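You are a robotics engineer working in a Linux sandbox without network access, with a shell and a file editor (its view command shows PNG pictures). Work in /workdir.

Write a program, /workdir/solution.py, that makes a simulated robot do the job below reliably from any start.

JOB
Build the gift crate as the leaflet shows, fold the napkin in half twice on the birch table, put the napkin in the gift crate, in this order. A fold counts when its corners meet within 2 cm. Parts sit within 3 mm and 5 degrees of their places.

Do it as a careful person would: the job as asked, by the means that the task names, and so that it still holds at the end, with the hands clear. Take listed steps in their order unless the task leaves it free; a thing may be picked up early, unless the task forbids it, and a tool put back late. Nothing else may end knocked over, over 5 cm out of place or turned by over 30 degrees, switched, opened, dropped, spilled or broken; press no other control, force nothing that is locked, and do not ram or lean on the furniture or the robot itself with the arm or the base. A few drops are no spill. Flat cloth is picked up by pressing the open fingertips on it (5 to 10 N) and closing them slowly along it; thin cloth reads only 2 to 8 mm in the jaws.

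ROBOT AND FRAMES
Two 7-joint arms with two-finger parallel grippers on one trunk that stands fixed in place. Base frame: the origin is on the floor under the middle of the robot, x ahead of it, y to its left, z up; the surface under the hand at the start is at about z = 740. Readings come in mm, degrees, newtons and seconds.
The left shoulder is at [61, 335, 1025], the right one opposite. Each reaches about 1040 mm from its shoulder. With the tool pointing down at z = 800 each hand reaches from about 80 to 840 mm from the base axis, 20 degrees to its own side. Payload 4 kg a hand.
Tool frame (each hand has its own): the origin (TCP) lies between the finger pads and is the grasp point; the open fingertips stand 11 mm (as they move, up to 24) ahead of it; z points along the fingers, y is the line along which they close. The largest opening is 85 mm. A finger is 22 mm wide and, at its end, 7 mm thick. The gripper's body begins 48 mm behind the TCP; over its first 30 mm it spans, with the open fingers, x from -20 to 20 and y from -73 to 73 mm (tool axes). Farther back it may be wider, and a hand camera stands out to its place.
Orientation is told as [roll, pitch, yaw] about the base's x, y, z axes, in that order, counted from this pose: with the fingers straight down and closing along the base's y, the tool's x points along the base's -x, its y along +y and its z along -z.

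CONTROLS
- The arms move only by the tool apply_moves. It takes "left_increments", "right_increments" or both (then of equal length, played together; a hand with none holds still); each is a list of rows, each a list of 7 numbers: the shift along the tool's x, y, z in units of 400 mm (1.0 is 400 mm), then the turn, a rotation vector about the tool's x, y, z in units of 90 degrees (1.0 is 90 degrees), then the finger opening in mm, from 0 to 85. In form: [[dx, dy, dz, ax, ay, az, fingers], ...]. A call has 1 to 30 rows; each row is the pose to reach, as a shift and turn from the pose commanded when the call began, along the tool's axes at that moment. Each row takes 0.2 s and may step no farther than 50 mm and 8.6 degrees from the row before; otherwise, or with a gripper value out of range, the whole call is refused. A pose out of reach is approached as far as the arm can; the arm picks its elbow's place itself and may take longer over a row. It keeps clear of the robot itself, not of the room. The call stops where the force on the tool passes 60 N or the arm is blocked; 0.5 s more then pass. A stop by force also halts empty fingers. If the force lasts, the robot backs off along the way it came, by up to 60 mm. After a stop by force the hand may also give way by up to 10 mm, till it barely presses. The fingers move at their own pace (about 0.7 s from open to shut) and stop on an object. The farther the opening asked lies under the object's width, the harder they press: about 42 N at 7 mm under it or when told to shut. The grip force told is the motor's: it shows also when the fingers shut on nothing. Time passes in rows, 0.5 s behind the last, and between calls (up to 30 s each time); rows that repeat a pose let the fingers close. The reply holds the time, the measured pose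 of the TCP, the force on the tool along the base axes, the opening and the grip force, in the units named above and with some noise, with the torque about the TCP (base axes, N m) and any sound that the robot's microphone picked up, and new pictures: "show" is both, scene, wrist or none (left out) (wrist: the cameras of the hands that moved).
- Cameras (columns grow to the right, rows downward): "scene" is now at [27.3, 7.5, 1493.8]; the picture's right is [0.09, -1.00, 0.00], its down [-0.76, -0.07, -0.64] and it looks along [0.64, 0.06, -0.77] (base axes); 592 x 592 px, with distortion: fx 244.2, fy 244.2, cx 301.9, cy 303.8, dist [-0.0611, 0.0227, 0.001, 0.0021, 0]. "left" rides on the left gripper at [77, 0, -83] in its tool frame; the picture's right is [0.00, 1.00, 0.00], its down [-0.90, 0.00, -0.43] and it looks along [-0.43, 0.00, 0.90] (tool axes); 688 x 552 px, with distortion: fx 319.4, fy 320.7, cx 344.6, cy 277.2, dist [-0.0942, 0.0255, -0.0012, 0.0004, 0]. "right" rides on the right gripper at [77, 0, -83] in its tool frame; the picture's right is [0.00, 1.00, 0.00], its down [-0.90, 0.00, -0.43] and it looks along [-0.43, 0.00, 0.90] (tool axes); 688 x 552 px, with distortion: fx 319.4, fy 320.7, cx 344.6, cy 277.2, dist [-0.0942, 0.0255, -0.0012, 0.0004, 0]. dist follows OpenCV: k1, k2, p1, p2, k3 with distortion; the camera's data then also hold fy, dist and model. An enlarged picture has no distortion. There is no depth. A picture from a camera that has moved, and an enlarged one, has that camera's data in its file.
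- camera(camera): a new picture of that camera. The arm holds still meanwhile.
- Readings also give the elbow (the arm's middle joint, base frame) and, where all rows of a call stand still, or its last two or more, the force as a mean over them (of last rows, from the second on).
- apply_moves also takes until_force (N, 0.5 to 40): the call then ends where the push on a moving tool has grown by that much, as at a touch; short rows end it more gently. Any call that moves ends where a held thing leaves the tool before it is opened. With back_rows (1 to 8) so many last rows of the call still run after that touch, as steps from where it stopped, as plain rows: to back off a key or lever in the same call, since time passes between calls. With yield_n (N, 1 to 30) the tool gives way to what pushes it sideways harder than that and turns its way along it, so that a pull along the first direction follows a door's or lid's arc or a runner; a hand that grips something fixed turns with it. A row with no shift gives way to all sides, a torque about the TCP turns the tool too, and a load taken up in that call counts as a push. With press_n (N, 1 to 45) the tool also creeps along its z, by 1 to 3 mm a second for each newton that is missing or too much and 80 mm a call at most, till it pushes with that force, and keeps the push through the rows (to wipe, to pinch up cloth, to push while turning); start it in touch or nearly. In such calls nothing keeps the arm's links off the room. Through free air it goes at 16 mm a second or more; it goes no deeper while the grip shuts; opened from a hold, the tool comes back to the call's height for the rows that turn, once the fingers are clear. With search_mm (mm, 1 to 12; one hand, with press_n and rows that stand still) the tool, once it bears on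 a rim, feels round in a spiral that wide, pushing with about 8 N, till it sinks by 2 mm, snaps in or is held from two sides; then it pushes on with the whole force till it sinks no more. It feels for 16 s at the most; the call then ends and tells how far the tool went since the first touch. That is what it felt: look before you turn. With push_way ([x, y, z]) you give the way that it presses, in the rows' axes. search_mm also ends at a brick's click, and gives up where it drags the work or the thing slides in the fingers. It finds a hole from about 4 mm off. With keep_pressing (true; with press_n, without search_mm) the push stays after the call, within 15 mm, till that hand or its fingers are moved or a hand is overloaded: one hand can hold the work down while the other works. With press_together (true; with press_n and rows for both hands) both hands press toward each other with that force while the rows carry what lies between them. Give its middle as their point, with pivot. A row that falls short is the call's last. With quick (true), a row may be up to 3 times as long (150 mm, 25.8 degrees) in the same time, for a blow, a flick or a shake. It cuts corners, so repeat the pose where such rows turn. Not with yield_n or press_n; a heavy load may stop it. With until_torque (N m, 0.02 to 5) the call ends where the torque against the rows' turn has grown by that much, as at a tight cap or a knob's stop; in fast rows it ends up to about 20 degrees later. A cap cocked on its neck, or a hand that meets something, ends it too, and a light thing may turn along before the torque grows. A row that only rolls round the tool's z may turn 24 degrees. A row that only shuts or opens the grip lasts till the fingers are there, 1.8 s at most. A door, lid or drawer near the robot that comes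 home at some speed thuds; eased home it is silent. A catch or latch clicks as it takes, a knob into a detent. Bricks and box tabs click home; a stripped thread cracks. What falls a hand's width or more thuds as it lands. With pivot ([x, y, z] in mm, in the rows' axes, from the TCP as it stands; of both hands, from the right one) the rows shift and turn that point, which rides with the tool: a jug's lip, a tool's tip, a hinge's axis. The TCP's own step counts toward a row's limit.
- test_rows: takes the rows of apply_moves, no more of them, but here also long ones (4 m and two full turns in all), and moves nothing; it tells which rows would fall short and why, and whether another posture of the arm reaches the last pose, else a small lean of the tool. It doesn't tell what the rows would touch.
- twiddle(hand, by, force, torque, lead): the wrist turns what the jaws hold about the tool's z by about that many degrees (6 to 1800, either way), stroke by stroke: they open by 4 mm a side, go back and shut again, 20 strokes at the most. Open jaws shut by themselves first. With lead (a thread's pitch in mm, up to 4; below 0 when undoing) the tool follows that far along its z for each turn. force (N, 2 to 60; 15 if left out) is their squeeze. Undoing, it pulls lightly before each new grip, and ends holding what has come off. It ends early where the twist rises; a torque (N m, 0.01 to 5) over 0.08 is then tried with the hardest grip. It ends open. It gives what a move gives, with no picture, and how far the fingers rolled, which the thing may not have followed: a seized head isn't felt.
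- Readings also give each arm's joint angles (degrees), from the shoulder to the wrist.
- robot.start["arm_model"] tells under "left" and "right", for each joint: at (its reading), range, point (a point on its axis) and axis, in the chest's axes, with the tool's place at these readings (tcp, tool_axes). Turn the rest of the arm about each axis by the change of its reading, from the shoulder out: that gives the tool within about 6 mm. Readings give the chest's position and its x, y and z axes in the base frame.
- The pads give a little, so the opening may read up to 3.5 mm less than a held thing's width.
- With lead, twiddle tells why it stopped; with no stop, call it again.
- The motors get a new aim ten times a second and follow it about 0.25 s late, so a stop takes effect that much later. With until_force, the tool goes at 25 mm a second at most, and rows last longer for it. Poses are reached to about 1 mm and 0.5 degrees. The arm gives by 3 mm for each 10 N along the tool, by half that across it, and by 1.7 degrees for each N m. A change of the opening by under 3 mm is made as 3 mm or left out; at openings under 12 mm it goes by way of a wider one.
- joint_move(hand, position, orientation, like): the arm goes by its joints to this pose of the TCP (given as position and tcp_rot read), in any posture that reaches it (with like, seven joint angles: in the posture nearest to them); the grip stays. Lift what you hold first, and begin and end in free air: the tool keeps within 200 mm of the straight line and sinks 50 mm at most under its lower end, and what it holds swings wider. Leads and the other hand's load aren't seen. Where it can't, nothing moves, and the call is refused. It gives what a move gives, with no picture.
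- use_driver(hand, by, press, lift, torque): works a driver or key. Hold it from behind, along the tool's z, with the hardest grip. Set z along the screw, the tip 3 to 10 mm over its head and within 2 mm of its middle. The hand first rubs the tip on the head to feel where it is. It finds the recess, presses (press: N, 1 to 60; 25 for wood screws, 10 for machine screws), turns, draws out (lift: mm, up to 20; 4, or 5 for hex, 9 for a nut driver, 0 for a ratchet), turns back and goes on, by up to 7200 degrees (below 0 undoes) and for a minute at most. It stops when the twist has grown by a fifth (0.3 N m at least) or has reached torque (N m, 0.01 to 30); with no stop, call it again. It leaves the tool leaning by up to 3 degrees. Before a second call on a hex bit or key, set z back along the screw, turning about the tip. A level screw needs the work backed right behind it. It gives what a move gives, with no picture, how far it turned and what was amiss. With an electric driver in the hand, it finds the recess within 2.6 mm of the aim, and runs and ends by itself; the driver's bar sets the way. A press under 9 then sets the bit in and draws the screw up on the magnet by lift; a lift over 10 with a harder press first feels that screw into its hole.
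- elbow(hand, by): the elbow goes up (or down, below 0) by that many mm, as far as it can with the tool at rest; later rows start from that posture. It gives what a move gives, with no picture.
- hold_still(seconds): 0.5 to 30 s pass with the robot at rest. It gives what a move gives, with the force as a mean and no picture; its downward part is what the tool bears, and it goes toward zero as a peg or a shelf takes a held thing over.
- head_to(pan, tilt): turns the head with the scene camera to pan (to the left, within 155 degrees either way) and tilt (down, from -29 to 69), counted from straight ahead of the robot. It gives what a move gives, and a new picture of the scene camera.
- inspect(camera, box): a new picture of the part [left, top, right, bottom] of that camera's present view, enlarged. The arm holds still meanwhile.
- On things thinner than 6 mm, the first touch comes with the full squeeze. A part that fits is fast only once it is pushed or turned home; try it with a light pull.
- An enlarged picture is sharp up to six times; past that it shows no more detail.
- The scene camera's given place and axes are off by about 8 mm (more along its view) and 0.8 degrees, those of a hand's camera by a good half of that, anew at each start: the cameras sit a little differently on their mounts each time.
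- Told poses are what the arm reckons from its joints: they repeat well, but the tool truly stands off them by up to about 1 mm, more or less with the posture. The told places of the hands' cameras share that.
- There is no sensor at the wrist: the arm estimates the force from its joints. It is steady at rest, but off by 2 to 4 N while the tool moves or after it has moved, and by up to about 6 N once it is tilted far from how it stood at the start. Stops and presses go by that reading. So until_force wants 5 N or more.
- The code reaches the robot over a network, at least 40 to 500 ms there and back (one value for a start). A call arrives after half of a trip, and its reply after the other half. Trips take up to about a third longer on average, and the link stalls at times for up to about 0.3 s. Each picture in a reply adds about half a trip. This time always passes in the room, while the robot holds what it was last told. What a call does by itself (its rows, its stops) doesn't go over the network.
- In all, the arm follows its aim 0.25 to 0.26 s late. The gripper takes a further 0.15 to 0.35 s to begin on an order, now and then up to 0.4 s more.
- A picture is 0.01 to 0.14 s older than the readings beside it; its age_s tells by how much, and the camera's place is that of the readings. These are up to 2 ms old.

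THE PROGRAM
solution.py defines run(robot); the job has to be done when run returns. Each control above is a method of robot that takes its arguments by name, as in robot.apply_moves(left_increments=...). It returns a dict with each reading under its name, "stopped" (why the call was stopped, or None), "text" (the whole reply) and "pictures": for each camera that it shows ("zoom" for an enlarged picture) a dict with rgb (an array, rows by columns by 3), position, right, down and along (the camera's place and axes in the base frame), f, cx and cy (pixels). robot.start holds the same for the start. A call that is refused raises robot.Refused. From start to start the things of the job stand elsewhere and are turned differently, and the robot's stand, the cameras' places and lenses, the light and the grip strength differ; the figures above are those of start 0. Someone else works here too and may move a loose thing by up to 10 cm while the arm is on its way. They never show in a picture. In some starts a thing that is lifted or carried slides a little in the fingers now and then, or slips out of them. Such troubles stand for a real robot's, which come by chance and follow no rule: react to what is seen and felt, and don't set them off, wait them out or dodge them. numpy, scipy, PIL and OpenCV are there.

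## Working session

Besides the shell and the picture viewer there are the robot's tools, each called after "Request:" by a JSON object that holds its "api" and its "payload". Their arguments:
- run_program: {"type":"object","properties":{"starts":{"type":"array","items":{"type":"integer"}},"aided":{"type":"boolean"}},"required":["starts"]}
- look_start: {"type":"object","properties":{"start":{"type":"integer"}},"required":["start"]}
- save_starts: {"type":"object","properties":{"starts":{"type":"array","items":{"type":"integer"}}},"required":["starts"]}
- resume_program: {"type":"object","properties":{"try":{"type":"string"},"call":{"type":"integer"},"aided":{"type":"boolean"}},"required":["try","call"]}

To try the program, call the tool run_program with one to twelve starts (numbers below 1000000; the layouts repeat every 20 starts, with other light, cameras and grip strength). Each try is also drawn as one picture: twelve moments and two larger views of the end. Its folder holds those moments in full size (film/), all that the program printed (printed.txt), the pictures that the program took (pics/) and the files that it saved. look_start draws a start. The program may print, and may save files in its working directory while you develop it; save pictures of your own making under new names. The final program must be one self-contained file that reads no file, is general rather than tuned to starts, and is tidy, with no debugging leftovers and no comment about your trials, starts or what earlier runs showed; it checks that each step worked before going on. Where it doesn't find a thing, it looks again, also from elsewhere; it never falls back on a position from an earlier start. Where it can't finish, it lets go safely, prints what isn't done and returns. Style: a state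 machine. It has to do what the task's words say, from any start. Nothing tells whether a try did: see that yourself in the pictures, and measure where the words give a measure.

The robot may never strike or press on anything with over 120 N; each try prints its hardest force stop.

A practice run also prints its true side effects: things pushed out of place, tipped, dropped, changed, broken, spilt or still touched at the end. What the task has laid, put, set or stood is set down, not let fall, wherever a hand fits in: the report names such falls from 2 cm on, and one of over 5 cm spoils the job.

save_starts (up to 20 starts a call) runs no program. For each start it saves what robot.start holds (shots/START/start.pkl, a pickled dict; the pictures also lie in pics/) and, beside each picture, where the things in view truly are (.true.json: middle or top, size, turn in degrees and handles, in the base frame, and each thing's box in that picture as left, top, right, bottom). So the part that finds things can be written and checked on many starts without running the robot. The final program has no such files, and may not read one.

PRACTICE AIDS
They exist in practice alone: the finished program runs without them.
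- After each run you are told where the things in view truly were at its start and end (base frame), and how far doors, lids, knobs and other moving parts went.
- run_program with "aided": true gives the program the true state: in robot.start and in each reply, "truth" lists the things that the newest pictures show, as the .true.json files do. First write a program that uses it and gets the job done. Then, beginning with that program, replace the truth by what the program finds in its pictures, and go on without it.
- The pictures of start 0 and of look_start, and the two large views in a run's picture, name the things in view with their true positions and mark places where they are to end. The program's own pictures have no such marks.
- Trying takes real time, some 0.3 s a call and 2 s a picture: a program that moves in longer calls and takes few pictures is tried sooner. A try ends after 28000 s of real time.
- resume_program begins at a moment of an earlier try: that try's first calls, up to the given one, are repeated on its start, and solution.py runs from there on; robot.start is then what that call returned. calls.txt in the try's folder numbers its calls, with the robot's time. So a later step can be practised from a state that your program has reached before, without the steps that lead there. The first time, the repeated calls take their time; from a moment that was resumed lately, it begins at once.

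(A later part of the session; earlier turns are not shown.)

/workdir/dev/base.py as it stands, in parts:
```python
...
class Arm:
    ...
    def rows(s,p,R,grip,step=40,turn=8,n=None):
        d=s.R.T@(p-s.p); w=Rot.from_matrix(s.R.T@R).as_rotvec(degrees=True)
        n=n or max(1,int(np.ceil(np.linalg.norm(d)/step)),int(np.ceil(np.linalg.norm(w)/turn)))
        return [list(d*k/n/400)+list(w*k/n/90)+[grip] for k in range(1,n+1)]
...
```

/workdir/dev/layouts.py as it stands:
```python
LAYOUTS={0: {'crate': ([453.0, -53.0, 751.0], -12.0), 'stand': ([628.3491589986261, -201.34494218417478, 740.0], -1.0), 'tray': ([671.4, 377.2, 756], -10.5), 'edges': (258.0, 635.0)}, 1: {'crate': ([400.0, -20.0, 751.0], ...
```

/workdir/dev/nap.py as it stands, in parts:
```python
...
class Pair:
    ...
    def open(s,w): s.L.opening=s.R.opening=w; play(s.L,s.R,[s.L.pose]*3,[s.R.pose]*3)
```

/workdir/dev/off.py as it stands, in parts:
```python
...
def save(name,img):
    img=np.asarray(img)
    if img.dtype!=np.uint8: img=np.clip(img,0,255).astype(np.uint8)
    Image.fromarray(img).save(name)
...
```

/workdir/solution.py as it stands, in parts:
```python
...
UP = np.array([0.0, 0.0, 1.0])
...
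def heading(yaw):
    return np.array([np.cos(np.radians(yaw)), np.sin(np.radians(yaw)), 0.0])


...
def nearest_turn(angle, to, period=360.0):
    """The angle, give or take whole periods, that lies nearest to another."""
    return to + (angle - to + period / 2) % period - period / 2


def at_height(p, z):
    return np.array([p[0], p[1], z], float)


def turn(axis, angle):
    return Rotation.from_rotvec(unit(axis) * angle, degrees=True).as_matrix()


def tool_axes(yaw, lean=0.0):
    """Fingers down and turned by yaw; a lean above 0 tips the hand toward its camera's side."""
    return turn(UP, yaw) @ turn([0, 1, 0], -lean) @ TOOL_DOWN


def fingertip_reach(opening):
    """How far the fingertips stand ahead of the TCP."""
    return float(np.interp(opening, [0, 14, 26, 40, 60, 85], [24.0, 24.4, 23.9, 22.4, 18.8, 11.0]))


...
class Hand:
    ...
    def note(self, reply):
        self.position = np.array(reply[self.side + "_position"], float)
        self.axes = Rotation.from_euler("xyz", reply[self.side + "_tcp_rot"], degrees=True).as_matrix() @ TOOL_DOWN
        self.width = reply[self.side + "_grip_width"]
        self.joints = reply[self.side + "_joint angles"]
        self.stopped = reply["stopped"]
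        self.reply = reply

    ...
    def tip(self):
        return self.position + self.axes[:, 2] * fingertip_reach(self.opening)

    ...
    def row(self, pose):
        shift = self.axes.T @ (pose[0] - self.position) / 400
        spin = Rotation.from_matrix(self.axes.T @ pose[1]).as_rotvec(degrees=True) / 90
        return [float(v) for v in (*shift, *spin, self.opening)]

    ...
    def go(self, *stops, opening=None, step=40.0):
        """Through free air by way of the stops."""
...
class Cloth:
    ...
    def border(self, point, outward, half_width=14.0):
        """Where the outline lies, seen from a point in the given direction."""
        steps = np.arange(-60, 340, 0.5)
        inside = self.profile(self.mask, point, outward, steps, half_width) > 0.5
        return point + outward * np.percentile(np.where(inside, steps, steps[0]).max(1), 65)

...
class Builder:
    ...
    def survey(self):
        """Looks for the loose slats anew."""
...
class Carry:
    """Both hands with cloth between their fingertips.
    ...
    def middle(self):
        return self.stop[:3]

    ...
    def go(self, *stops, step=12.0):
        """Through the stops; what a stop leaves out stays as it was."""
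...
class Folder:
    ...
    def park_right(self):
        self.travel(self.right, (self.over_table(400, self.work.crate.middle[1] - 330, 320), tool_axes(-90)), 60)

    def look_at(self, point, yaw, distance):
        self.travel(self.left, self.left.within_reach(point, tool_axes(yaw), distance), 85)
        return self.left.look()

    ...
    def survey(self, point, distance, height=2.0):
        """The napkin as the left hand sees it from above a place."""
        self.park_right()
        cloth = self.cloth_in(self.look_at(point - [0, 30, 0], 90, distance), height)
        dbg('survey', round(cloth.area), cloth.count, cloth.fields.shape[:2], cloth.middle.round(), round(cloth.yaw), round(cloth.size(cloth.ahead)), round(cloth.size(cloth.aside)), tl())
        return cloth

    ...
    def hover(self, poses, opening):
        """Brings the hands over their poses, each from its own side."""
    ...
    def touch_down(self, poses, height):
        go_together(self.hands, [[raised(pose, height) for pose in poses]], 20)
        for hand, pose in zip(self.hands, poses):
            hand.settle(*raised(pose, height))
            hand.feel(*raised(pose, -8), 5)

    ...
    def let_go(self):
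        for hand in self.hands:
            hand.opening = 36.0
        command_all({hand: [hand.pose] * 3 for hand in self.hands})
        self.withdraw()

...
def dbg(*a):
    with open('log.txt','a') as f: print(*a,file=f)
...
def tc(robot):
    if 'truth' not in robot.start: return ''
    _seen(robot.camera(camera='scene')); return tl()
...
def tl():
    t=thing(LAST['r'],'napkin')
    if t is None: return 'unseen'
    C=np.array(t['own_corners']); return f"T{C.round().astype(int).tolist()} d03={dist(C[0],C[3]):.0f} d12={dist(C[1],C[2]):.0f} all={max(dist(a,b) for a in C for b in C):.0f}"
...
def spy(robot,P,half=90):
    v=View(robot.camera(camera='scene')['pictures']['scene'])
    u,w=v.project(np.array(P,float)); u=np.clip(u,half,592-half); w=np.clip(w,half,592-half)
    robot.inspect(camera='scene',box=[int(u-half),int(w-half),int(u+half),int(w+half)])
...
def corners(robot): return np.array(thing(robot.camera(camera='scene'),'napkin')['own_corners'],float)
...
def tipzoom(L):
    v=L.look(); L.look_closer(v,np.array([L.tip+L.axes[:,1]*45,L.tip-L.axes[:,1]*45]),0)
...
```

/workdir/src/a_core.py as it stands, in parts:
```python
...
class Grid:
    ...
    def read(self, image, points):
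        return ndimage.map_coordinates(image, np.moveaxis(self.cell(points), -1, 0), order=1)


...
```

```bash
cd /workdir; cat src/c_crate.py | sed -n 1,221p; grep -n "^[A-Z_, ]* = " src/b_slats.py; cat dev/lib38.py; cat dev/uv.py; cat dev/cs
```

```text
# ---------------------------------------------------------------- seeing the crate

BASE_SIDE, BASE_HEIGHT = 236.0, 11.0
PEG_RADIUS, PEG_HEIGHT, PEG_TIP_RADIUS, PEG_TAPER = 2.8, 49.0, 1.4, 4.0

# The leaflet's steps 2 to 6, slat by slat: colour, layer, and the side's direction from the crate's middle.
LEAFLET = [(colour, layer, side)
           for layer, colour in enumerate(("purple", "orange", "purple", "orange", "purple"))
           for side in ((0, 180) if colour == "purple" else (90, 270))]


class Crate:
    """The crate's base: the middle of its upper face, and its turn (0 when square to the robot)."""

    def __init__(self, middle, yaw):
        self.middle, self.yaw = np.array(middle, float), float(yaw)

    def pegs(self):
        return np.array([self.middle + heading(self.yaw + 45 + 90 * k) * HOLE_SPAN / np.sqrt(2) for k in range(4)])

    def place_of(self, step):
        colour, layer, side = LEAFLET[step]
        middle = self.middle + heading(self.yaw + side) * HOLE_SPAN / 2 + UP * SLAT_HEIGHT * (layer + 1)
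        return Slat(colour, [middle + heading(self.yaw + side + 90) * HOLE_SPAN / 2 * end for end in (-1, 1)])

    def covers(self, points, margin=0.0):
        offset = np.asarray(points)[..., :2] - self.middle[:2]
        return np.maximum(*(abs(offset @ heading(self.yaw + a)[:2]) for a in (0, 90))) < BASE_SIDE / 2 + margin


def slid_mean(image, offsets):
    """For each cell, the mean of the image at these offsets (in cells) from it."""
    offsets = np.round(offsets).astype(int)
    pad = int(abs(offsets).max())
    wide = np.pad(image, pad)
    rows, columns = image.shape
    return sum(wide[pad + r:pad + r + rows, pad + c:pad + c + columns] for r, c in offsets) / len(offsets)


def find_crate(view, grid, built, about_yaw):
    """Rough pose of the crate, by its base's outline or the slats already on it, and the fit (up to 1)."""
    colours = view.colours(grid.points)
    red, blue = view.tints(grid.points)
    seen = view.shows(grid.points)
    light = colours.sum(-1) > 0.45 * np.percentile(colours.sum(-1)[seen], 80)
    wood = (seen & light & (red > -0.1) & (red < 0.27) & (blue < -0.07)).astype(np.float32)
    wood = cv2.blur(wood, (int(130 / grid.step),) * 2, borderType=cv2.BORDER_CONSTANT)
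    slopes = np.array(np.gradient(colours, axis=(0, 1))) / (colours.mean(-1, keepdims=True) + 12)
    steps = range(max(0, built - 4), built)
    paints = [paint(view, grid.points + UP * SLAT_HEIGHT * (LEAFLET[s][1] + 1), LEAFLET[s][0]) for s in steps]
    shares = np.linspace(0.04, 0.96, 12)[:, None]
    best = (-1.0, None)
    for yaw in about_yaw + np.arange(-45, 45, 1.5):
        terms = []
        for step, painted in zip(steps, paints):
            holes = Crate(np.zeros(3), yaw).place_of(step).holes[:, :2]
            terms.append(slid_mean(painted, (holes[0] + (holes[1] - holes[0]) * shares) / grid.step))
        for side in range(0, 360, 90) if built < 3 else ():
            out, along = heading(yaw + side)[:2], heading(yaw + side + 90)[:2]
            edge, clutter = (np.linalg.norm(slopes[0] * d[0] + slopes[1] * d[1], axis=-1) for d in (out, along))
            edges = seen * (edge - clutter) / (edge + clutter + 0.05)
            terms.append(slid_mean(edges, (out / 2 + along * (shares - 0.5)) * BASE_SIDE / grid.step))
        fits = (np.mean(terms, 0) * 2 + np.min(terms, 0)) / 3 * ramp(wood, 0.3, 0.7)
        if fits.max() > best[0]:
            best = (float(fits.max()), Crate(grid.point(peak(fits)), yaw))
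    return best[1], best[0]


def peg_outline(view, foot, covered):
    """Points and tangents of what the camera sees of a peg above the height that slats cover."""
    toward = unit((view.position - foot) * [1, 1, 0])
    aside = np.cross(UP, toward)
    angles = np.linspace(0, 2 * np.pi, 20, endpoint=False)[:, None]
    spokes = np.cos(angles) * toward + np.sin(angles) * aside
    points, tangents = [foot + UP * PEG_HEIGHT + PEG_TIP_RADIUS * spokes], [np.cross(UP, spokes)]
    heights = np.linspace(covered + 1, PEG_HEIGHT - PEG_TAPER, 14)[:, None]
    for side in (-1, 1):
        points.append(foot + side * PEG_RADIUS * aside + UP * heights)
        tangents.append(np.tile(UP, (len(heights), 1)))
    return np.concatenate(points), np.concatenate(tangents)


def peg_in_hole(view, foot, slat_top):
    """How well the picture shows a peg's tip standing out of a slat."""
    points, tangents = peg_outline(view, foot, min(slat_top - foot[2], PEG_HEIGHT - PEG_TAPER - 2))
    return float(view.outline_fit(points, tangents, square_of_shifts(5, 0.5), 0.03).max())


def fit_crate(views, crate, built, reach, pegs):
    """The crate's exact pose from its pegs, within reach (mm) of a guess, and each peg's fit."""
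    covered = SLAT_HEIGHT * ((built + 1) // 2)
    maps = []
    for k in pegs:
        foot = crate.pegs()[k]
        tip = foot + UP * PEG_HEIGHT
        for view in views:
            if view.shows(np.array([tip, foot + UP * covered]), 6).all():
                span = np.ceil(1.6 * reach / view.mm_per_pixel(tip))
                step = max(0.5, span / 30)
                fits = view.outline_fit(*peg_outline(view, foot, covered), square_of_shifts(span, step), 0.03)
                maps.append((k, view, span, step, fits))
    if not maps:
        return crate, np.zeros(len(pegs))
    arms = crate.pegs() - crate.middle

    def peg_fits(changes):
        found = np.zeros((4, len(changes)))
        for k, view, span, step, fits in maps:
            tip = crate.pegs()[k] + UP * PEG_HEIGHT
            moved = changes * [1, 1, 0] + changes[:, 2:] * unit(np.cross(UP, arms[k]))
            cells = (view.project(tip + moved) - view.project(tip) + span) / step
            found[k] += ndimage.map_coordinates(fits, cells.T, order=1) / sum(m[0] == k for m in maps)
        return found

    change = np.zeros(3)
    for span, step in ((reach, max(0.4, reach / 16)), (0.7, 0.1)):
        changes = change + np.array(list(itertools.product(np.arange(-span, span + step / 2, step), repeat=3)))
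        change = changes[np.argmax(peg_fits(changes).sum(0))]
    yaw = crate.yaw + np.degrees(change[2] / np.linalg.norm(arms[0]))
    return Crate(crate.middle + change * [1, 1, 0], yaw), peg_fits(change[None])[list(pegs), 0]


def see_peg_tip(view, guess, reach):
    """Pixel of the pale spot that a peg's tip makes in the finished crate's upper slat."""
    grid = Grid(guess - reach - 8, guess + reach + 8, guess[2], 0.5)
    purple = np.clip(view.tints(grid.points)[1], -0.2, 0.5)
    round_it = np.min([slid_mean(purple, arc * 5.5 / grid.step) for arc in np.split(SPOKES, 5)], 0)
    spots = round_it - ndimage.gaussian_filter(purple, 1.5 / grid.step)
    rough = grid.point(peak(spots))
    weights = np.maximum(round_it.flat[spots.argmax()] - purple, 0) * (np.linalg.norm(grid.points - rough, axis=-1) < 4.5)
    return view.project(np.average(grid.points.reshape(-1, 3), 0, weights.ravel() + 1e-9))


def calibrate_on_pegs(views, crate):
    """A camera's mount error from pictures of the finished crate, and how far (pixels) the pegs then stray."""
    values = np.zeros(10)

    def tips(values):
        return Crate(crate.middle + values[6:9], crate.yaw + values[9]).pegs() + UP * (PEG_HEIGHT - 2.5)

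    for reach in (18, 5):
        pixels = np.array([[see_peg_tip(view, tip, reach) for tip in tips(values)] for view in views])

        def errors(values):
            for view in views:
                view.set_mount(values[:6])
            missed = [view.project(tips(values)) for view in views] - pixels
            return np.concatenate([missed.ravel(), values / [15, 15, 15, 2, 2, 2, 3, 3, 2, 1]])

        values = optimize.least_squares(errors, values, loss="cauchy", f_scale=reach / 8).x
    dbg('pegs', values)
    return values[:6], float(np.percentile(abs(errors(values)[:-10]), 75))


def slat_sits(view, place):
    """Whether a slat shows at its place, and not farther out as it would if it sat higher."""
    along = np.linspace(-85, 85, 18)[:, None]
    away = np.sign((place.middle - view.position) @ place.axes()[:, 1])
    upon = paint(view, place.points(along, [-4.0, 0.0, 4.0]), place.colour)
    beyond = paint(view, place.points(along, away * (SLAT_WIDTH / 2 + 3)), place.colour)
    return upon.mean(0).min() > 0.6 and beyond.mean() < 0.3


# ---------------------------------------------------------------- the leaflet, which stands in the way

STAND_WIDTH, STAND_DEPTH, STAND_HEIGHT = 420.0, 193.0, 265.0
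UP_FACE = unit([STAND_DEPTH / 2, 0, STAND_HEIGHT])

# Balls (x, y, z, radius in the tool's frame) that take in the gripper, its camera and the wrist.
HAND_BALLS = np.array([[0, 0, 0, 25], [0, -43, -62, 23], [0, 43, -62, 23], [77, 0, -95, 30],
                       [0, 0, -120, 48], [0, 0, -200, 48], [0, 0, -290, 50]], float)


class Stand:
    """The leaflet, which stands like a tent: the right end of its front foot, and its turn."""

    def __init__(self, corner, yaw):
        self.corner, self.axes = np.array(corner, float), turn(UP, yaw)

    def gap_to(self, points):
        x, y, z = np.moveaxis((points - self.corner) @ self.axes, -1, 0)
        out, up = unit([STAND_HEIGHT, STAND_DEPTH / 2])
        face = np.maximum((abs(x - STAND_DEPTH / 2) - STAND_DEPTH / 2) * out + z * up, z - STAND_HEIGHT)
        return np.hypot(np.maximum(face, 0), np.maximum(abs(y - STAND_WIDTH / 2) - STAND_WIDTH / 2, 0))

    def gap_to_hand(self, position, axes, balls=HAND_BALLS):
        return float((self.gap_to(position + balls[:, :3] @ axes.T) - balls[:, 3]).min())

    def in_front(self, position, room=140.0):
        """The nearest point with that much room to the line of the front foot."""
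        return position - self.axes[:, 0] * max(0.0, (position - self.corner) @ self.axes[:, 0] + room)


def paper(red, blue):
    return ramp(abs(red), 0.17, 0.11) * ramp(abs(blue), 0.18, 0.11)


def find_stand(views, table_z):
    """The leaflet by its lower and right edges, where paper meets wood, and by its print; with the fit (up to 1)."""
    feet = np.linspace(15, STAND_WIDTH / 2, 8)[:, None] * [0, 1, 0]
    sides = np.linspace(12, 100, 6)[:, None] * UP_FACE
    face = (sides[:, None] + feet).reshape(-1, 3)
    best = np.array([640.0, -220.0, 0.0])
    for span, step, yaws, margin in ((210, 7, np.arange(-15, 16, 3.0), 9), (12, 1.5, np.arange(-3, 3.1, 0.75), 3)):
        on_paper = np.concatenate([feet + margin * UP_FACE, sides + [0, margin, 0]])
        on_wood = np.concatenate([feet - [margin, 0, 0], sides - [0, margin, 0]])
        corners = Grid(best - span, best + span, table_z, step).points.reshape(-1, 1, 3)
        fits = np.zeros((len(yaws), len(corners)))
        for fit, yaw in zip(fits, best[2] + yaws):
            inner, outer, print_ = (corners + points @ turn(UP, yaw).T for points in (on_paper, on_wood, face))
            edges = inked = 0.0
            for view in views:
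                (red, blue), (_, wood_blue) = view.tints(inner), view.tints(outer)
                edges = np.maximum(edges, ramp(blue - wood_blue, 0.03, 0.2) * paper(red, blue) * view.shows(inner))
                inked = np.maximum(inked, ((1 - paper(*view.tints(print_))) * view.shows(print_)).mean(1))
            fit += np.sqrt(edges[:, :len(feet)].mean(1) * edges[:, len(feet):].mean(1)) * ramp(inked, 0.05, 0.2)
        k, c = np.unravel_index(np.argmax(fits), fits.shape)
        best = np.array([*corners[c, 0, :2], best[2] + yaws[k]])
    return Stand(at_height(best, table_z), best[2]), float(fits.max())
5:SLAT_LENGTH, SLAT_WIDTH, SLAT_HEIGHT = 235.0, 14.0, 9.0
6:HOLE_RADIUS, HOLE_SPAN = 3.8, 208.0
7:BOARD_HEIGHT = 8.0
8:SPOKES = np.array([heading(angle)[:2] for angle in np.arange(0, 360, 12)])
def layout(robot):
    c=thing(robot.start,'gift crate') or thing(robot.camera(camera='scene'),'gift crate')
    return min(LAYOUTS,key=lambda s:dist(LAYOUTS[s]['crate'][0][:2],c['centre'][:2]))
def quick(robot,fresh=True):
    w=Work(robot); w.built=0; L,R=w.left,w.right
    if fresh:
        L.rise(1060); L.go((np.array([400, 420, 1080.0]), tool_axes(40)))
        R.rise(1060); R.take_posture(np.array([450, -380, 1060.0]), -90)
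    w.layout=layout(robot) if fresh else int(LAY); S=LAYOUTS[w.layout]; w.crate=Crate(*S['crate']); w.stand=Stand(*S['stand']); f=Folder(w)
    f.near_edge,f.left_edge=S['edges']; f.tray=Tray(*S['tray']); crate_end=w.crate.pegs()[:,1].max()+20; f.lane=max(crate_end+215,min(f.left_edge-285,335))
    if fresh: L.take_posture(f.over_table(430,300,320),90)
    return w,f
def scratch(body,fresh=True):
    def run(robot):
        w,f=quick(robot,fresh)
        try: body(w,f,robot)
        except (Interrupted,Trouble) as e:
            dbg('int',e); [dbg('int',st(h),h.reply[h.side+'_elbow']) for h in f.hands]
            for h in f.hands: dbg('int',[l for l in h.reply['text'].split('\n') if 'row' in l])
            for h in f.hands: h.look()
    return run
def snatch2(f,at,turned,opening,height,to):
    left=f.left; robot=f.work.robot
    ahead, aside = heading(f.tray.yaw), heading(f.tray.yaw + 90)
    crest = f.tray.middle + ahead * at[0] + aside * at[1]
    axes = tool_axes(f.tray.yaw + turned)
    pose = left.within_reach(at_height(crest, f.work.table_z + height),axes)
    f.travel(left, raised(pose, 70), opening); left.go(pose, step=12); left.opening = 0.0
    left.note(robot.apply_moves(left_increments=[[0.0] * 6 + [float(w)] for w in (*range(opening-8,15,-8), 0, 0, 0)]))
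    dbg('snatch',at,left.width,left.tip.round(),tc(robot))
    x=f.near_edge+to[0]; y=f.lane+to[1]
    f.pull(f.over_table(*crest[:2],45),f.over_table(*(crest-ahead*70)[:2],35),f.over_table(x,y,25),f.over_table(x,y,5))
    f.let_go(left,opening=40); dbg('pulled',x,y,tc(robot))
# usage: uv.py run# ; corners relative to c3 as (u out, v hem, z)
exec(open('dev/off.py').read())
import ast
for r in runs_of(*map(int,sys.argv[1].split(','))):
    if not os.path.exists(f'runs/{r}/log.txt'): continue
    out=[]; n=0
    for l in open(f'runs/{r}/log.txt'):
        key=l.split()[0] if l.strip() else ''
        if key=='VAR': out.append(l.strip().replace("'","")); continue
        if key in('TROUBLE','INTERRUPTED','int'): out.append('\n   '+l.strip()[:110]); continue
        m=re.search(r'T(\[\[.*?\]\])',l)
        if not m or key not in ('plough','patted','IN','END','dressed')+tuple(sys.argv[2:]): continue
        C=np.array(ast.literal_eval(m.group(1)),float); al=max(dist(a,b) for a in C for b in C)
        lab=key[:3]+(' '+l.split()[1] if key=='plough' else '')
        if al>250:
            d=[C[0]-C[3],C[1]-C[2]]; out.append(f"\n   {lab} half "+' '.join(f'{x[0]:.0f},{x[1]:.0f},{x[2]:.0f}' for x in d)); continue
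        yaw=-90+tcrate(run_start(r)).yaw if C[:,2].min()>750.5 and C[:,1].mean()<150 else 0
        yaw=nearest_turn(yaw,-90,90) if yaw else 0
        D=(C-C[3])@turn(UP,yaw); out.append(f"\n   {lab} "+' | '.join(f'{x[1]:.0f},{-x[0]:.0f},{x[2]:.0f}' for x in D[:3])+f'  ={al:.0f}')
    print(r[4:],''.join(out).replace('-0,','0,'))
# compact cloth summary: cs run#
cd /workdir; python3 dev/uv.py $1 QUARTER survey $2 | awk '/^start/{printf "\n%s %s", substr($0,6,4), substr($0,index($0,"{"),60); last=""; next} {sub(/^ +/,""); gsub(/ \| /,"|"); if ($1=="sur") {if ($2=="half") last=$3" "$4; next}; if ($1=="plo" && $3=="half") {if ($2!="undone") printf "\n    H%s(%s)", $2,last;} else if ($1=="plo") {if ($2!="undone") printf "\n    Q%s %s", $2, $3} else if ($1=="pat") printf "  p %s %s", $2,$3; else if ($1=="QUA") printf "  F %s", $2; else if ($1=="END") printf "  E %s %s", $2,$3; else if ($1!="IN") printf " [%s]", substr($0,1,70)}'; echo
```

```bash
cd /workdir; cat runs/117_*/log.txt | tail -20; ls runs/117_*/ runs/117_*/film | head -40; grep -n "edges\|tray\|refind" runs/113_*/log.txt | grep edges; python3 - <<'E'
exec(open('dev/layouts.py').read())
for k,v in LAYOUTS.items(): print(k,v)
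E
```

```text
mount [ 3.46  3.3  -3.57 -0.04  0.46  0.01] [ 0.1  -0.14]
mount L [-4.58  2.36 -7.14 -0.28 -0.11 -0.17]
cast [ 0.13 -0.19]
edges 203.0 689.6136135416605 335.0
tray [658.89 409.67 755.49] 9.0
survey 22888 16 (4, 4) [392. 382. 745.] 3 152 147 T[[322, 451, 742], [314, 458, 742], [315, 450, 746], [324, 449, 741]] d03=3 d12=9 all=13
still 0 0
plough 3.2 [438.1 399.7 741.6] T[[319, 446, 742], [309, 452, 742], [316, 446, 746], [322, 445, 741]] d03=3 d12=10 all=15
hang 2.8 [424.31 113.64 752.2 ] T[[510, 218, 741], [517, 214, 742], [511, 210, 746], [506, 223, 741]] d03=6 d12=8 all=15
hang 2.8 [421.8   33.56 806.3 ] T[[504, 108, 742], [510, 101, 741], [505, 99, 743], [500, 120, 741]] d03=13 d12=6 all=22
down 2.8 T[[488, 29, 752], [497, 23, 752], [495, 17, 755], [471, 48, 761]] d03=27 d12=7 all=40
END T[[488, 29, 752], [497, 23, 752], [495, 18, 754], [471, 48, 761]] d03=27 d12=6 all=39
runs/117_start228/:
calls.txt
film
film.png
log.txt
pics
printed.txt
solution.py

runs/117_start228/film:
00_720s.png
01_721s.png
02_721s.png
03_721s.png
04_743s.png
05_756s.png
06_756s.png
07_761s.png
08_761s.png
09_761s.png
10_766s.png
11_772s.png
runs/113_start221/log.txt:255:edges 203.0 689.7136961714275 344.07332123970434
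runs/113_start222/log.txt:217:edges 201.0 690.2331379471491 335
runs/113_start223/log.txt:232:edges 203.0 588.0517220008671 303.05172200086713
runs/113_start224/log.txt:218:edges 202.0 588.9363449171786 303.93634491717864
runs/113_start225/log.txt:209:edges 204.0 587.772500180268 302.772500180268
runs/113_start226/log.txt:226:edges 202.0 539.4683499184059 254.46834991840592
runs/113_start227/log.txt:211:edges 205.0 539.5171897340205 254.51718973402046
runs/113_start228/log.txt:235:edges 203.0 689.6136135416605 335
runs/113_start229/log.txt:203:edges 254.0 538.1589596617413 253.15895966174128
runs/113_start230/log.txt:202:edges 202.0 538.3203815455402 253.32038154554016
runs/113_start231/log.txt:210:edges 253.0 539.8495535132552 254.84955351325516
0 {'crate': ([453.0, -53.0, 751.0], -12.0), 'stand': ([628.3491589986261, -201.34494218417478, 740.0], -1.0), 'tray': ([671.4, 377.2, 756], -10.5), 'edges': (258.0, 635.0)}
1 {'crate': ([400.0, -20.0, 751.0], 17.0), 'stand': ([572.3491589986261, -172.34494218417478, 740.0], -1.0), 'tray': ([614.9, 460.7, 756], -10.9), 'edges': (208.0, 685.0)}
2 {'crate': ([412.0, -24.0, 751.0], -12.0), 'stand': ([583.0, -155.0, 740.0], 0.0), 'tray': ([661.6, 435.0, 756], -7.6), 'edges': (208.0, 685.0)}
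3 {'crate': ([391.0, -134.0, 751.0], 6.0), 'stand': ([556.0, -258.0, 740.0], 0.0), 'tray': ([672.0, 364.0, 756], -4.0), 'edges': (208.0, 585.0)}
4 {'crate': ([381.0, -111.0, 751.0], -16.0), 'stand': ([586.6791697022852, -260.59108978150954, 740.0], 1.0), 'tray': ([590.2, 285.3, 756], -1.0), 'edges': (208.0, 585.0)}
5 {'crate': ([404.0, -109.0, 751.0], 5.0), 'stand': ([568.3855473947492, -270.1177268673427, 740.0], 2.0), 'tray': ([630.1, 318.7, 756], 27.9), 'edges': (208.0, 585.0)}
6 {'crate': ([388.0, -170.0, 751.0], -20.0), 'stand': ([587.6791697022852, -304.59108978150954, 740.0], 1.0), 'tray': ([656.7, 242.3, 756], 1.2), 'edges': (208.0, 535.0)}
7 {'crate': ([413.0, -169.0, 751.0], -10.0), 'stand': ([570.3491589986261, -304.3449421841748, 740.0], -1.0), 'tray': ([675.7, 278.0, 756], -0.7), 'edges': (208.0, 535.0)}
8 {'crate': ([404.0, -46.0, 751.0], -2.0), 'stand': ([569.3491589986261, -148.34494218417478, 740.0], -1.0), 'tray': ([657.5, 410.6, 756], 9.6), 'edges': (208.0, 685.0)}
9 {'crate': ([464.0, -178.0, 751.0], -6.0), 'stand': ([625.0, -304.0, 740.0], 0.0), 'tray': ([674.5, 351.3, 756], -16.8), 'edges': (258.0, 535.0)}
10 {'crate': ([420.0, -177.0, 751.0], -8.0), 'stand': ([585.6791697022852, -309.59108978150954, 740.0], 1.0), 'tray': ([659.7, 276.1, 756], -15.7), 'edges': (208.0, 535.0)}
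11 {'crate': ([453.0, -188.0, 751.0], -4.0), 'stand': ([608.6791697022852, -319.59108978150954, 740.0], 1.0), 'tray': ([659.0, 316.3, 756], -1.5), 'edges': (258.0, 535.0)}
12 {'crate': ([473.0, -202.0, 751.0], 3.0), 'stand': ([622.7277587796988, -302.6264204806775, 740.0], -2.0), 'tray': ([662.3, 290.1, 756], 7.5), 'edges': (258.0, 535.0)}
13 {'crate': ([437.0, -53.0, 751.0], -2.0), 'stand': ([610.1369024568064, -200.84495836786672, 740.0], -3.0000000000000004), 'tray': ([700.8, 405.0, 756], -22.3), 'edges': (258.0, 635.0)}
14 {'crate': ([502.0, -185.0, 751.0], 10.0), 'stand': ([669.3491589986261, -313.3449421841748, 740.0], -1.0), 'tray': ([758.6, 266.4, 756], 15.3), 'edges': (308.0, 535.0)}
15 {'crate': ([433.0, -24.0, 751.0], 4.0), 'stand': ([633.0, -165.0, 740.0], 0.0), 'tray': ([701.5, 443.2, 756], 20.5), 'edges': (258.0, 685.0)}
16 {'crate': ([396.0, -196.0, 751.0], 4.0), 'stand': ([549.5776838395701, -300.0010984963594, 740.0], -4.0), 'tray': ([639.0, 324.0, 756], -2.8), 'edges': (208.0, 535.0)}
17 {'crate': ([406.0, -103.0, 751.0], -3.0), 'stand': ([556.6791697022852, -255.59108978150954, 740.0], 1.0), 'tray': ([630.3, 400.7, 756], -20.3), 'edges': (208.0, 585.0)}
18 {'crate': ([508.0, -194.0, 751.0], -4.0), 'stand': ([658.5776838395701, -305.0010984963594, 740.0], -4.0), 'tray': ([757.4, 279.2, 756], 13.6), 'edges': (308.0, 535.0)}
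19 {'crate': ([451.0, -59.0, 751.0], 13.0), 'stand': ([631.1180040788429, -217.5794462290543, 740.0], 3.0000000000000004), 'tray': ([724.1, 340.7, 756], -9.0), 'edges': (258.0, 635.0)}
```

```bash
cd /workdir; cat > dev/lib54.py <<'E'
def plough2(f,robot,cloth,edges,leans,inset=43,thickness=3,press=7):
    w=f.work; opening=inset+10.0; outward=cloth.ahead
    def pose_at(hand,edge,lean,width):
        level=tool_axes(cloth.yaw+90*hand.sign,-lean)
        inner=at_height(edge-outward*inset,w.table_z+thickness+11*np.sin(np.radians(lean)))
        roll=turn(np.cross(UP,outward),np.degrees(np.arcsin(thickness/(width+7))))
        return inner+roll@(outward*width/2-level[:,2]*fingertip_reach(width)),roll@level
    starts=[pose_at(h,e,l,opening) for h,e,l in zip(f.hands,edges,leans)]
    f.hover(starts,opening)
    f.touch_down(starts,18)
    widths=[opening,*np.linspace(opening,12,int((opening-12)/3.2)+1),*[12]*3,*[0]*5]; rows={}
    for h,e,l,s in zip(f.hands,edges,leans,starts):
        rows[h.side+'_increments']=R=[]
        for reached,h.opening in zip(widths,widths[1:]):
            p,a=pose_at(h,e,l,max(reached,12)); R.append(h.row((p+h.position-s[0],a)))
    r=robot.apply_moves(**rows,press_n=press)
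    for h in f.hands: h.note(r)
    dbg('plough',[h.width for h in f.hands],[h.tip.round() for h in f.hands],r['stopped'],tc(robot))
    f.carry=Carry(*f.hands)
def transfer12(f,robot,qs=(28,118),leans=(28,28),inset=43,h=3,press=7,look=True,end=42):
    L=f.left; w=f.work
    C=corners(robot); cloth=f.survey(at_height(C.mean(0)+[75,-45,0],740),200,5); ahead,aside=cloth.ahead,cloth.aside
    corner=cloth.border(cloth.middle+ahead*45,aside); edges=[cloth.border(corner-aside*q,ahead,10) for q in qs]; off=(np.mean(edges,0)-cloth.middle)@aside
    plough2(f,robot,cloth,edges,leans,inset,h,press); c=f.carry
    if look: tipzoom(L); tipzoom(f.right)
    t=c.middle.copy()
    c.go(*((t-ahead*b+UP*u,) for b,u in ((8,30),(70,115),(100,190))),step=13)
    dbg('hang',L.width,tc(robot))
    if look: spy(robot,c.middle-UP*60,70)
    yaw=nearest_turn(w.crate.yaw,0,90); A,S=heading(yaw),heading(yaw+90)
    def over(k,hh): return (w.crate.middle+S*off+A*k+UP*hh,yaw+90)
    c.go(over(-150,180),step=20); dbg('hang',L.width,tc(robot))
    c.go(*(over(*s) for s in ((-140,135),(-96,88),(0,62),(end-12,40),(end,14))),step=12); dbg('down',L.width,tc(robot))
    f.let_go(); f.park_right(); f.look_at(w.crate.middle,0,140); dbg('END',tl())
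E
bash dev/rs e60 113_start228 "T=transfer12; V=dict()"; tail -3 solution.py; grep -n "def resumed" -A14 dev/lib5*.py
```

```text
    w.built=10; T(f,robot,**V)
T=transfer12; V=dict()
SAVED= [{'mountR': [3.46, 3.3, -3.57, -0.04, 0.46, 0.01], 'castR': [0.1, -0.14], 'crate': ([404.0, -46.0, 751.0], -2.0), 'stand': ([569.3491589986261, -148.34494218417478, 740.0], -1.0), 'mount': [-4.58, 2.36, -7.14, -0.28, -0.11, -0.17], 'cast': [0.13, -0.19], 'edges': [203.0, 689.6136135416605, 335.0], 'tray': ([658.89, 409.67, 755.49], 9.0)}]
dev/lib51.py:1:def resumed(body):
dev/lib51.py-2-    def run(robot):
dev/lib51.py-3-        w,f=restore(robot); f.fold_lane=max(w.crate.pegs()[:,1].max()+205,230)
dev/lib51.py-4-        try: body(w,f,robot)
dev/lib51.py-5-        except (Interrupted,Trouble) as e:
dev/lib51.py-6-            dbg('int',e); [dbg('int',st(h)) for h in f.hands]
dev/lib51.py-7-            for h in f.hands: dbg('int',[l for l in h.reply['text'].split('\n') if 'row' in l])
dev/lib51.py-8-    return run
```

Request:
{"api": "resume_program", "payload": {"try": "113_start228", "call": 501, "aided": true}}

```text
start 228: the program ran to its end; ended at 786 s after 42 calls; force stops 0; side effects: none; picture: runs/118_start228/film.png
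truly, at the start (base frame, mm): gift crate middle [404.0, -46.0, 770.0], turned -92.0 degrees; purple slat middle [237.0, -272.0, 752.0], turned 94.0 degrees; purple slat middle [284.0, -320.0, 752.0], turned -90.0 degrees; orange slat middle [461.0, -318.0, 752.0], turned -90.0 degrees; orange slat middle [497.0, -320.0, 752.0], turned -90.0 degrees; purple slat middle [319.0, -322.0, 752.0], turned -90.0 degrees; purple slat middle [355.0, -318.0, 752.0], turned -90.0 degrees; orange slat middle [532.0, -322.0, 752.0], turned -90.0 degrees; orange slat middle [707.0, -320.0, 744.0], turned -62.0 degrees; purple slat middle [390.0, -320.0, 752.0], turned -90.0 degrees; purple slat middle [426.0, -322.0, 752.0], turned -90.0 degrees; napkin middle [657.0, 411.0, 759.0], its own corners [[565.0, 490.0, 745.0], [593.0, 310.0, 756.0], [746.0, 329.0, 745.0], [724.0, 509.0, 745.0]], 30% lying open; birch table top [498.0, 100.0, 740.0], turned -90.0 degrees; gift crate top [404.0, -46.0, 751.0], turned -92.0 degrees; crate leaflet middle [666.0, 60.0, 873.0], turned -91.0 degrees; slat board middle [408.0, -320.0, 744.0], turned -90.0 degrees
truly, at the end (base frame, mm): gift crate middle [406.0, -46.0, 770.0], turned -92.0 degrees; purple slat middle [303.0, -42.0, 791.0], turned 88.0 degrees; purple slat middle [511.0, -50.0, 791.0], turned -92.0 degrees; orange slat middle [410.0, 58.0, 764.0], turned 178.0 degrees; orange slat middle [403.0, -150.0, 764.0], turned 178.0 degrees; purple slat middle [510.0, -50.0, 773.0], turned -92.0 degrees; purple slat middle [303.0, -42.0, 773.0], turned -92.0 degrees; orange slat middle [410.0, 58.0, 782.0], turned 178.0 degrees; orange slat middle [402.0, -149.0, 782.0], turned 178.0 degrees; purple slat middle [511.0, -50.0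, 755.0], turned -92.0 degrees; purple slat middle [302.0, -42.0, 755.0], turned -92.0 degrees; napkin middle [401.0, -51.0, 757.0], its own corners [[342.0, 43.0, 752.0], [337.0, 44.0, 752.0], [330.0, 16.0, 757.0], [339.0, 23.0, 751.0]], 25% lying open; birch table top [498.0, 100.0, 740.0], turned -90.0 degrees; gift crate top [406.0, -46.0, 751.0], turned -92.0 degrees; crate leaflet middle [666.0, 60.0, 873.0], turned -91.0 degrees; slat board middle [408.0, -320.0, 744.0], turned -90.0 degrees
```

```bash
cd /workdir; cat runs/118_*/log.txt | tail -20 | cut -c1-260; ls runs/118_*/pics | grep png
```

```text
mount [ 3.46  3.3  -3.57 -0.04  0.46  0.01] [ 0.1  -0.14]
mount L [-4.58  2.36 -7.14 -0.28 -0.11 -0.17]
cast [ 0.13 -0.19]
edges 203.0 689.6136135416605 335.0
tray [658.89 409.67 755.49] 9.0
survey 22881 16 (4, 4) [392. 382. 745.] 3 152 147 T[[322, 451, 742], [314, 458, 742], [315, 450, 746], [324, 449, 741]] d03=3 d12=9 all=13
hands gap 4.090180051489753
plough [3.2, 3.6] [array([441., 429., 748.]), array([432., 346., 746.])] None T[[335, 474, 742], [331, 481, 742], [335, 461, 744], [337, 471, 741]] d03=4 d12=20 all=20
carried [337. 383. 937.  83.  84.] [2.8, 2.8] T[[353, 452, 812], [336, 464, 812], [308, 442, 817], [351, 442, 810]] d03=10 d12=36 all=46
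hang 2.8 T[[358, 449, 813], [336, 464, 811], [315, 443, 816], [355, 440, 809]] d03=10 d12=30 all=44
carried [254. -39. 931.  88.  84.] [2.8, 2.8] T[[257, 31, 807], [234, 40, 807], [224, 14, 812], [256, 19, 803]] d03=13 d12=28 all=37
hang 2.8 T[[259, 30, 807], [236, 40, 806], [224, 14, 812], [257, 19, 803]] d03=12 d12=29 all=39
carried [446. -45. 765.  88.  84.] [3.2, 2.8] 
down 3.2 T[[345, 44, 752], [341, 45, 752], [333, 16, 758], [342, 24, 751]] d03=20 d12=31 all=31
END T[[342, 43, 752], [337, 44, 752], [330, 16, 757], [339, 23, 751]] d03=20 d12=29 all=30
555_scene.png
556_scene.png
559_left.png
576_scene.png
577_left.png
578_zoom.png
579_right.png
580_zoom.png
582_scene.png
583_scene.png
584_scene.png
585_zoom.png
587_scene.png
588_scene.png
590_scene.png
596_left.png
```

```bash
cd /workdir; cat dev/lastpics.py; rm -f v/a.png; python3 - <<'E'
from PIL import Image
import glob
P='runs/118_start228/pics/'
ims=[Image.open(P+n).convert('RGB').resize((600,480)) for n in ('559_left.png','578_zoom.png','580_zoom.png','585_zoom.png','596_left.png','577_left.png')]
W=Image.new('RGB',(1800,960))
for i,m in enumerate(ims): W.paste(m,(i%3*600,i//3*480))
W.save('v/a.png')
E
```

```text
# usage: lastpics.py run# "z-2 z-1 l-4 r-1 ..." cols width
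exec(open('dev/off.py').read())
ims=[]; W=int(sys.argv[4]) if len(sys.argv)>4 else 480
for r in runs_of(*map(int,sys.argv[1].split(','))):
    if len(sys.argv)>5 and r.split('start')[1] not in sys.argv[5].split(): continue
    for k in sys.argv[2].split():
        P=pics(r,dict(z='zoom',l='left',r='right',s='scene')[k[0]])
        try: im=Image.open(P[int(k[1:])]).convert('RGB')
        except IndexError: ims.append(np.zeros((5,5,3))); continue
        im=np.array(im.resize((W,int(W*im.height/im.width)))); cv2.putText(im,r[4:]+' '+k,(4,14),0,0.5,(255,255,255)); ims.append(im)
save('v/a.png',tile(ims,int(sys.argv[3])))
```

View /workdir/v/a.png

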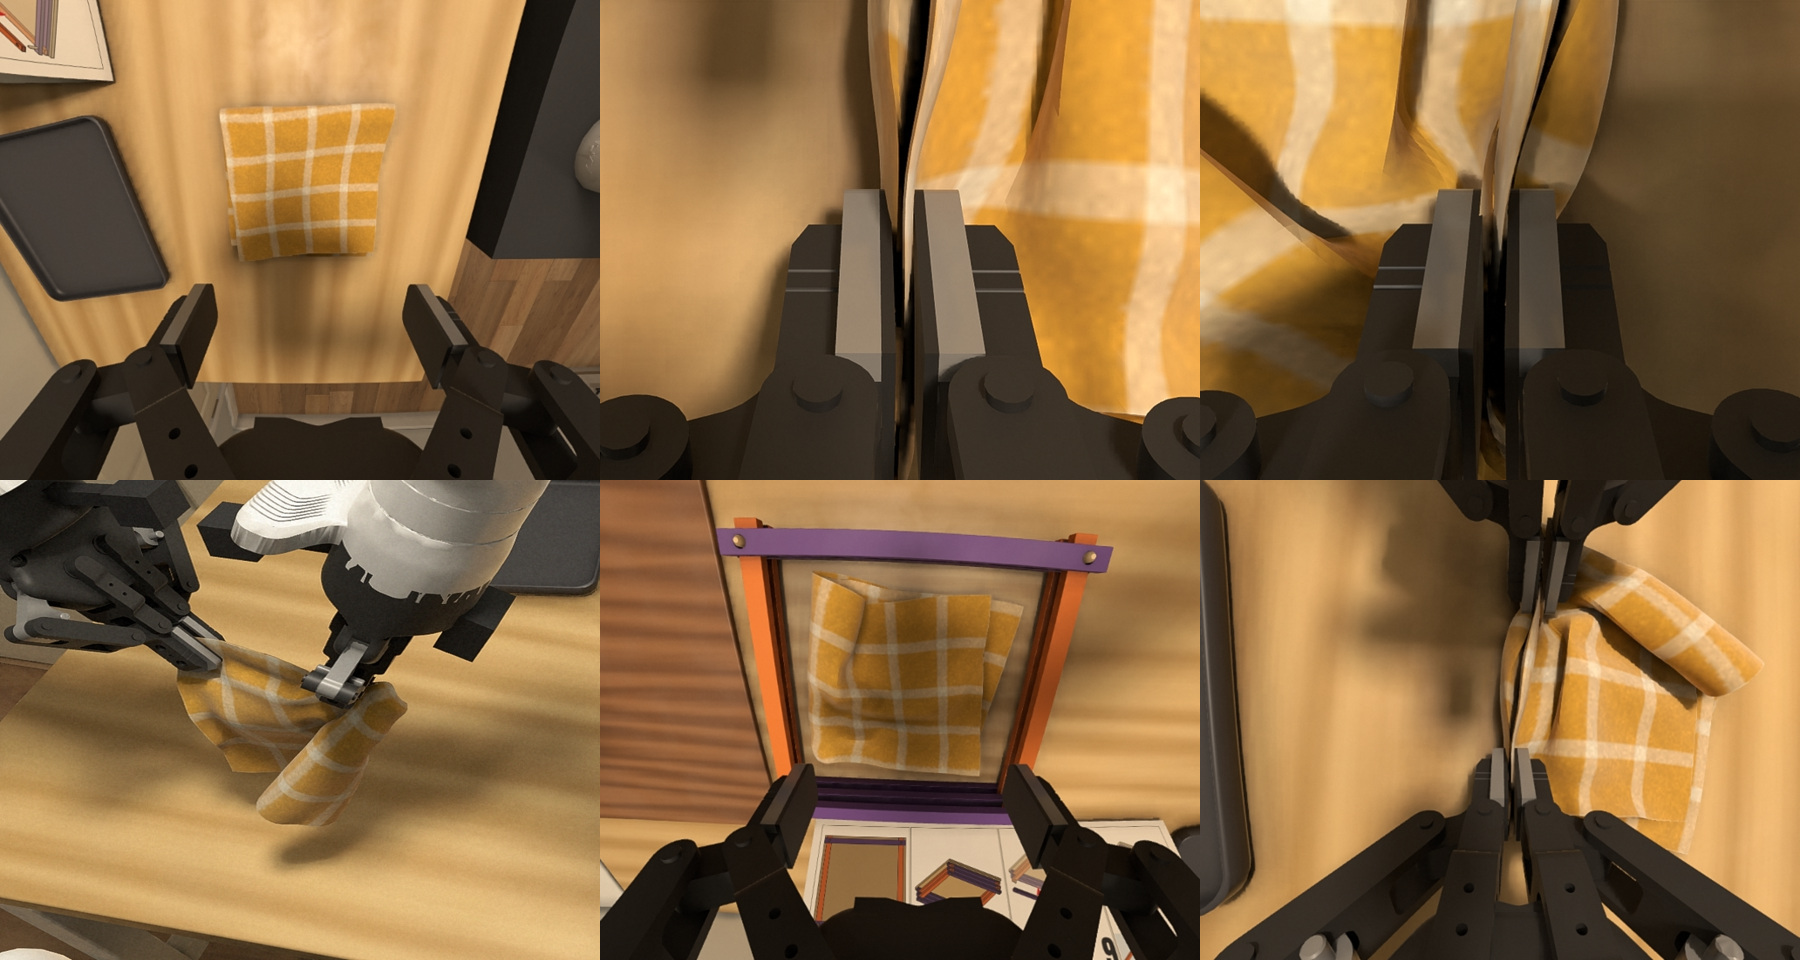

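```bash
cd /workdir; ls dev/old; grep -n "^def " dev/old/*.py | cut -c1-200; for r in $(seq 70 117); do for d in runs/${r}_*; do t=$(grep -h "^T=\|^ORDER" $d/solution.py 2>/dev/null| tail -1 | cut -c1-150); echo "$r $t"; break; done; done
```

```text
lib51.py
lib52.py
dev/old/lib51.py:1:def resumed(body):
dev/old/lib51.py:9:def plough(f,edge_points,outward,turns,leans,inset=30,margin=10,roll=3,press=7,stages=(0.6,0.3)):
dev/old/lib51.py:29:def tilt(carry,angle):
dev/old/lib51.py:31:def pat(f,hand,points,yaw=90,force=8):
dev/old/lib51.py:37:def transfer(f,robot,inset=30):
dev/old/lib51.py:51:def zfold(f,robot,inset=30,peak=130,short=4):
dev/old/lib51.py:69:def transfer2(f,robot,inset=30):
dev/old/lib51.py:82:def hang2(f,robot,out=9,opening=50,press=7,leans=(4,-2),lane=290,inset=11,stretch=2):
dev/old/lib51.py:97:def transfer3(f,robot,inset=30,ends=(14,14),leans=(12,-5),roll=3,real=False):
dev/old/lib51.py:107:def sideview(f,p,yaw,lean,d=60):
dev/old/lib51.py:110:def plough1(f,hand,p,outward,yaw,inset=30,margin=10,roll=3,press=7,last=0.0):
dev/old/lib51.py:119:def longpat(f,hand,p,yaw,secs,opening=0,force=10):
dev/old/lib51.py:123:def to_half(w,f,skew=(0,0)):
dev/old/lib51.py:133:def fold2(f,robot,inset=30,near=12,height=8,over=0,peak=130):
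dev/old/lib51.py:148:def transfer4(f,robot,inset=30,ends=(18,14),leans=(12,-5),roll=3):
dev/old/lib51.py:157:def fold2b(f,robot,inset=30,near=12,height=25,over=0,peak=130,tau=45,opening=36,away=(35,5),leans=(-11,7),look=False):
dev/old/lib51.py:176:def patF(f,robot,inward,offsets,yaw=180,force=8,z=0):
dev/old/lib51.py:186:def transfer5(f,robot,flip,fin=16,height=8,inset=30,leans=(8,-10),roll=4):
dev/old/lib51.py:202:def fold2c(f,robot,inset=30,near=12,height=20,over=3,tau=0,leans=(-11,7),roll=None):
dev/old/lib51.py:219:def transfer6(f,robot,inset=36,ends=(14,14),roll=5,press=7,lift=72):
dev/old/lib51.py:229:def plough2(f,points,outwards,yaws,insets=(30,30),margin=10,rolls=(3,3),press=7,leans=(0,0)):
dev/old/lib51.py:246:def hang3(f,robot,insets=(20,30),lane=300,stretch=2):
dev/old/lib51.py:260:def transfer7(f,robot,spine,insets=(24,30),at=12,lift=72):
dev/old/lib52.py:1:def press_read(f,hand,pose,force,opening):
dev/old/lib52.py:7:def plough3(f,hands,points,outward,yaws,leans,inset=30,margin=10,h=4.5,press=7,lag=1,last=12):
dev/old/lib52.py:33:def transfer8(f,robot,h=3,inset=43,fin=14,press=7,margin=10,lean=35,look=False,dress='pw'):
dev/old/lib52.py:58:def iron(f,hand,edge,outward,yaw,z,opening=36,squeeze=15,press=6,cover=5,lean=0):
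dev/old/lib52.py:72:def transfer9(f,robot,h=3,inset=43,q=65,press=7,margin=10,flip=0,look=True,end=50):
dev/old/lib52.py:87:def fold2s(f,robot,inset=30,near=45,height=20,over=4,h=2.0,tau=0,margin=10,press=7):
70 
71 
72 
73 
74 
75 
76 
77 
78 
79 
80 
81 
82 
83 
84 
85 
86 
87 
88 
89 
90 
91 
92 
93 
94 
95 
96 
97 
98 
99 
100 
101 
102 
103 
104 
105 
106 
107 
108 
109 
110 
111 ORDER=[4,5,8,13,15,17,18,19,9,14,0,2]; VARS=[dict(PATS=[(1,8)]),dict(PATS=[(-1,8),(1,8)])]
112 ORDER=[0,1,2,3,6,7,10,11,12,13,17,19]; VARS=[dict(HALF_PRESS=(1.5,12),QUARTER_PRESS=(2.3,14)),dict(HALF_PRESS=(1.2,7),QUARTER_PRESS=(2,9)),dict(HALF_P
113 ORDER=[0,1,2,3,4,5,6,7,8,9,10,11]; VARS=[dict(Q_BACK=65),dict(Q_BACK=48)]
114 
115 
116 
117 T=transfer11; V=dict()
```

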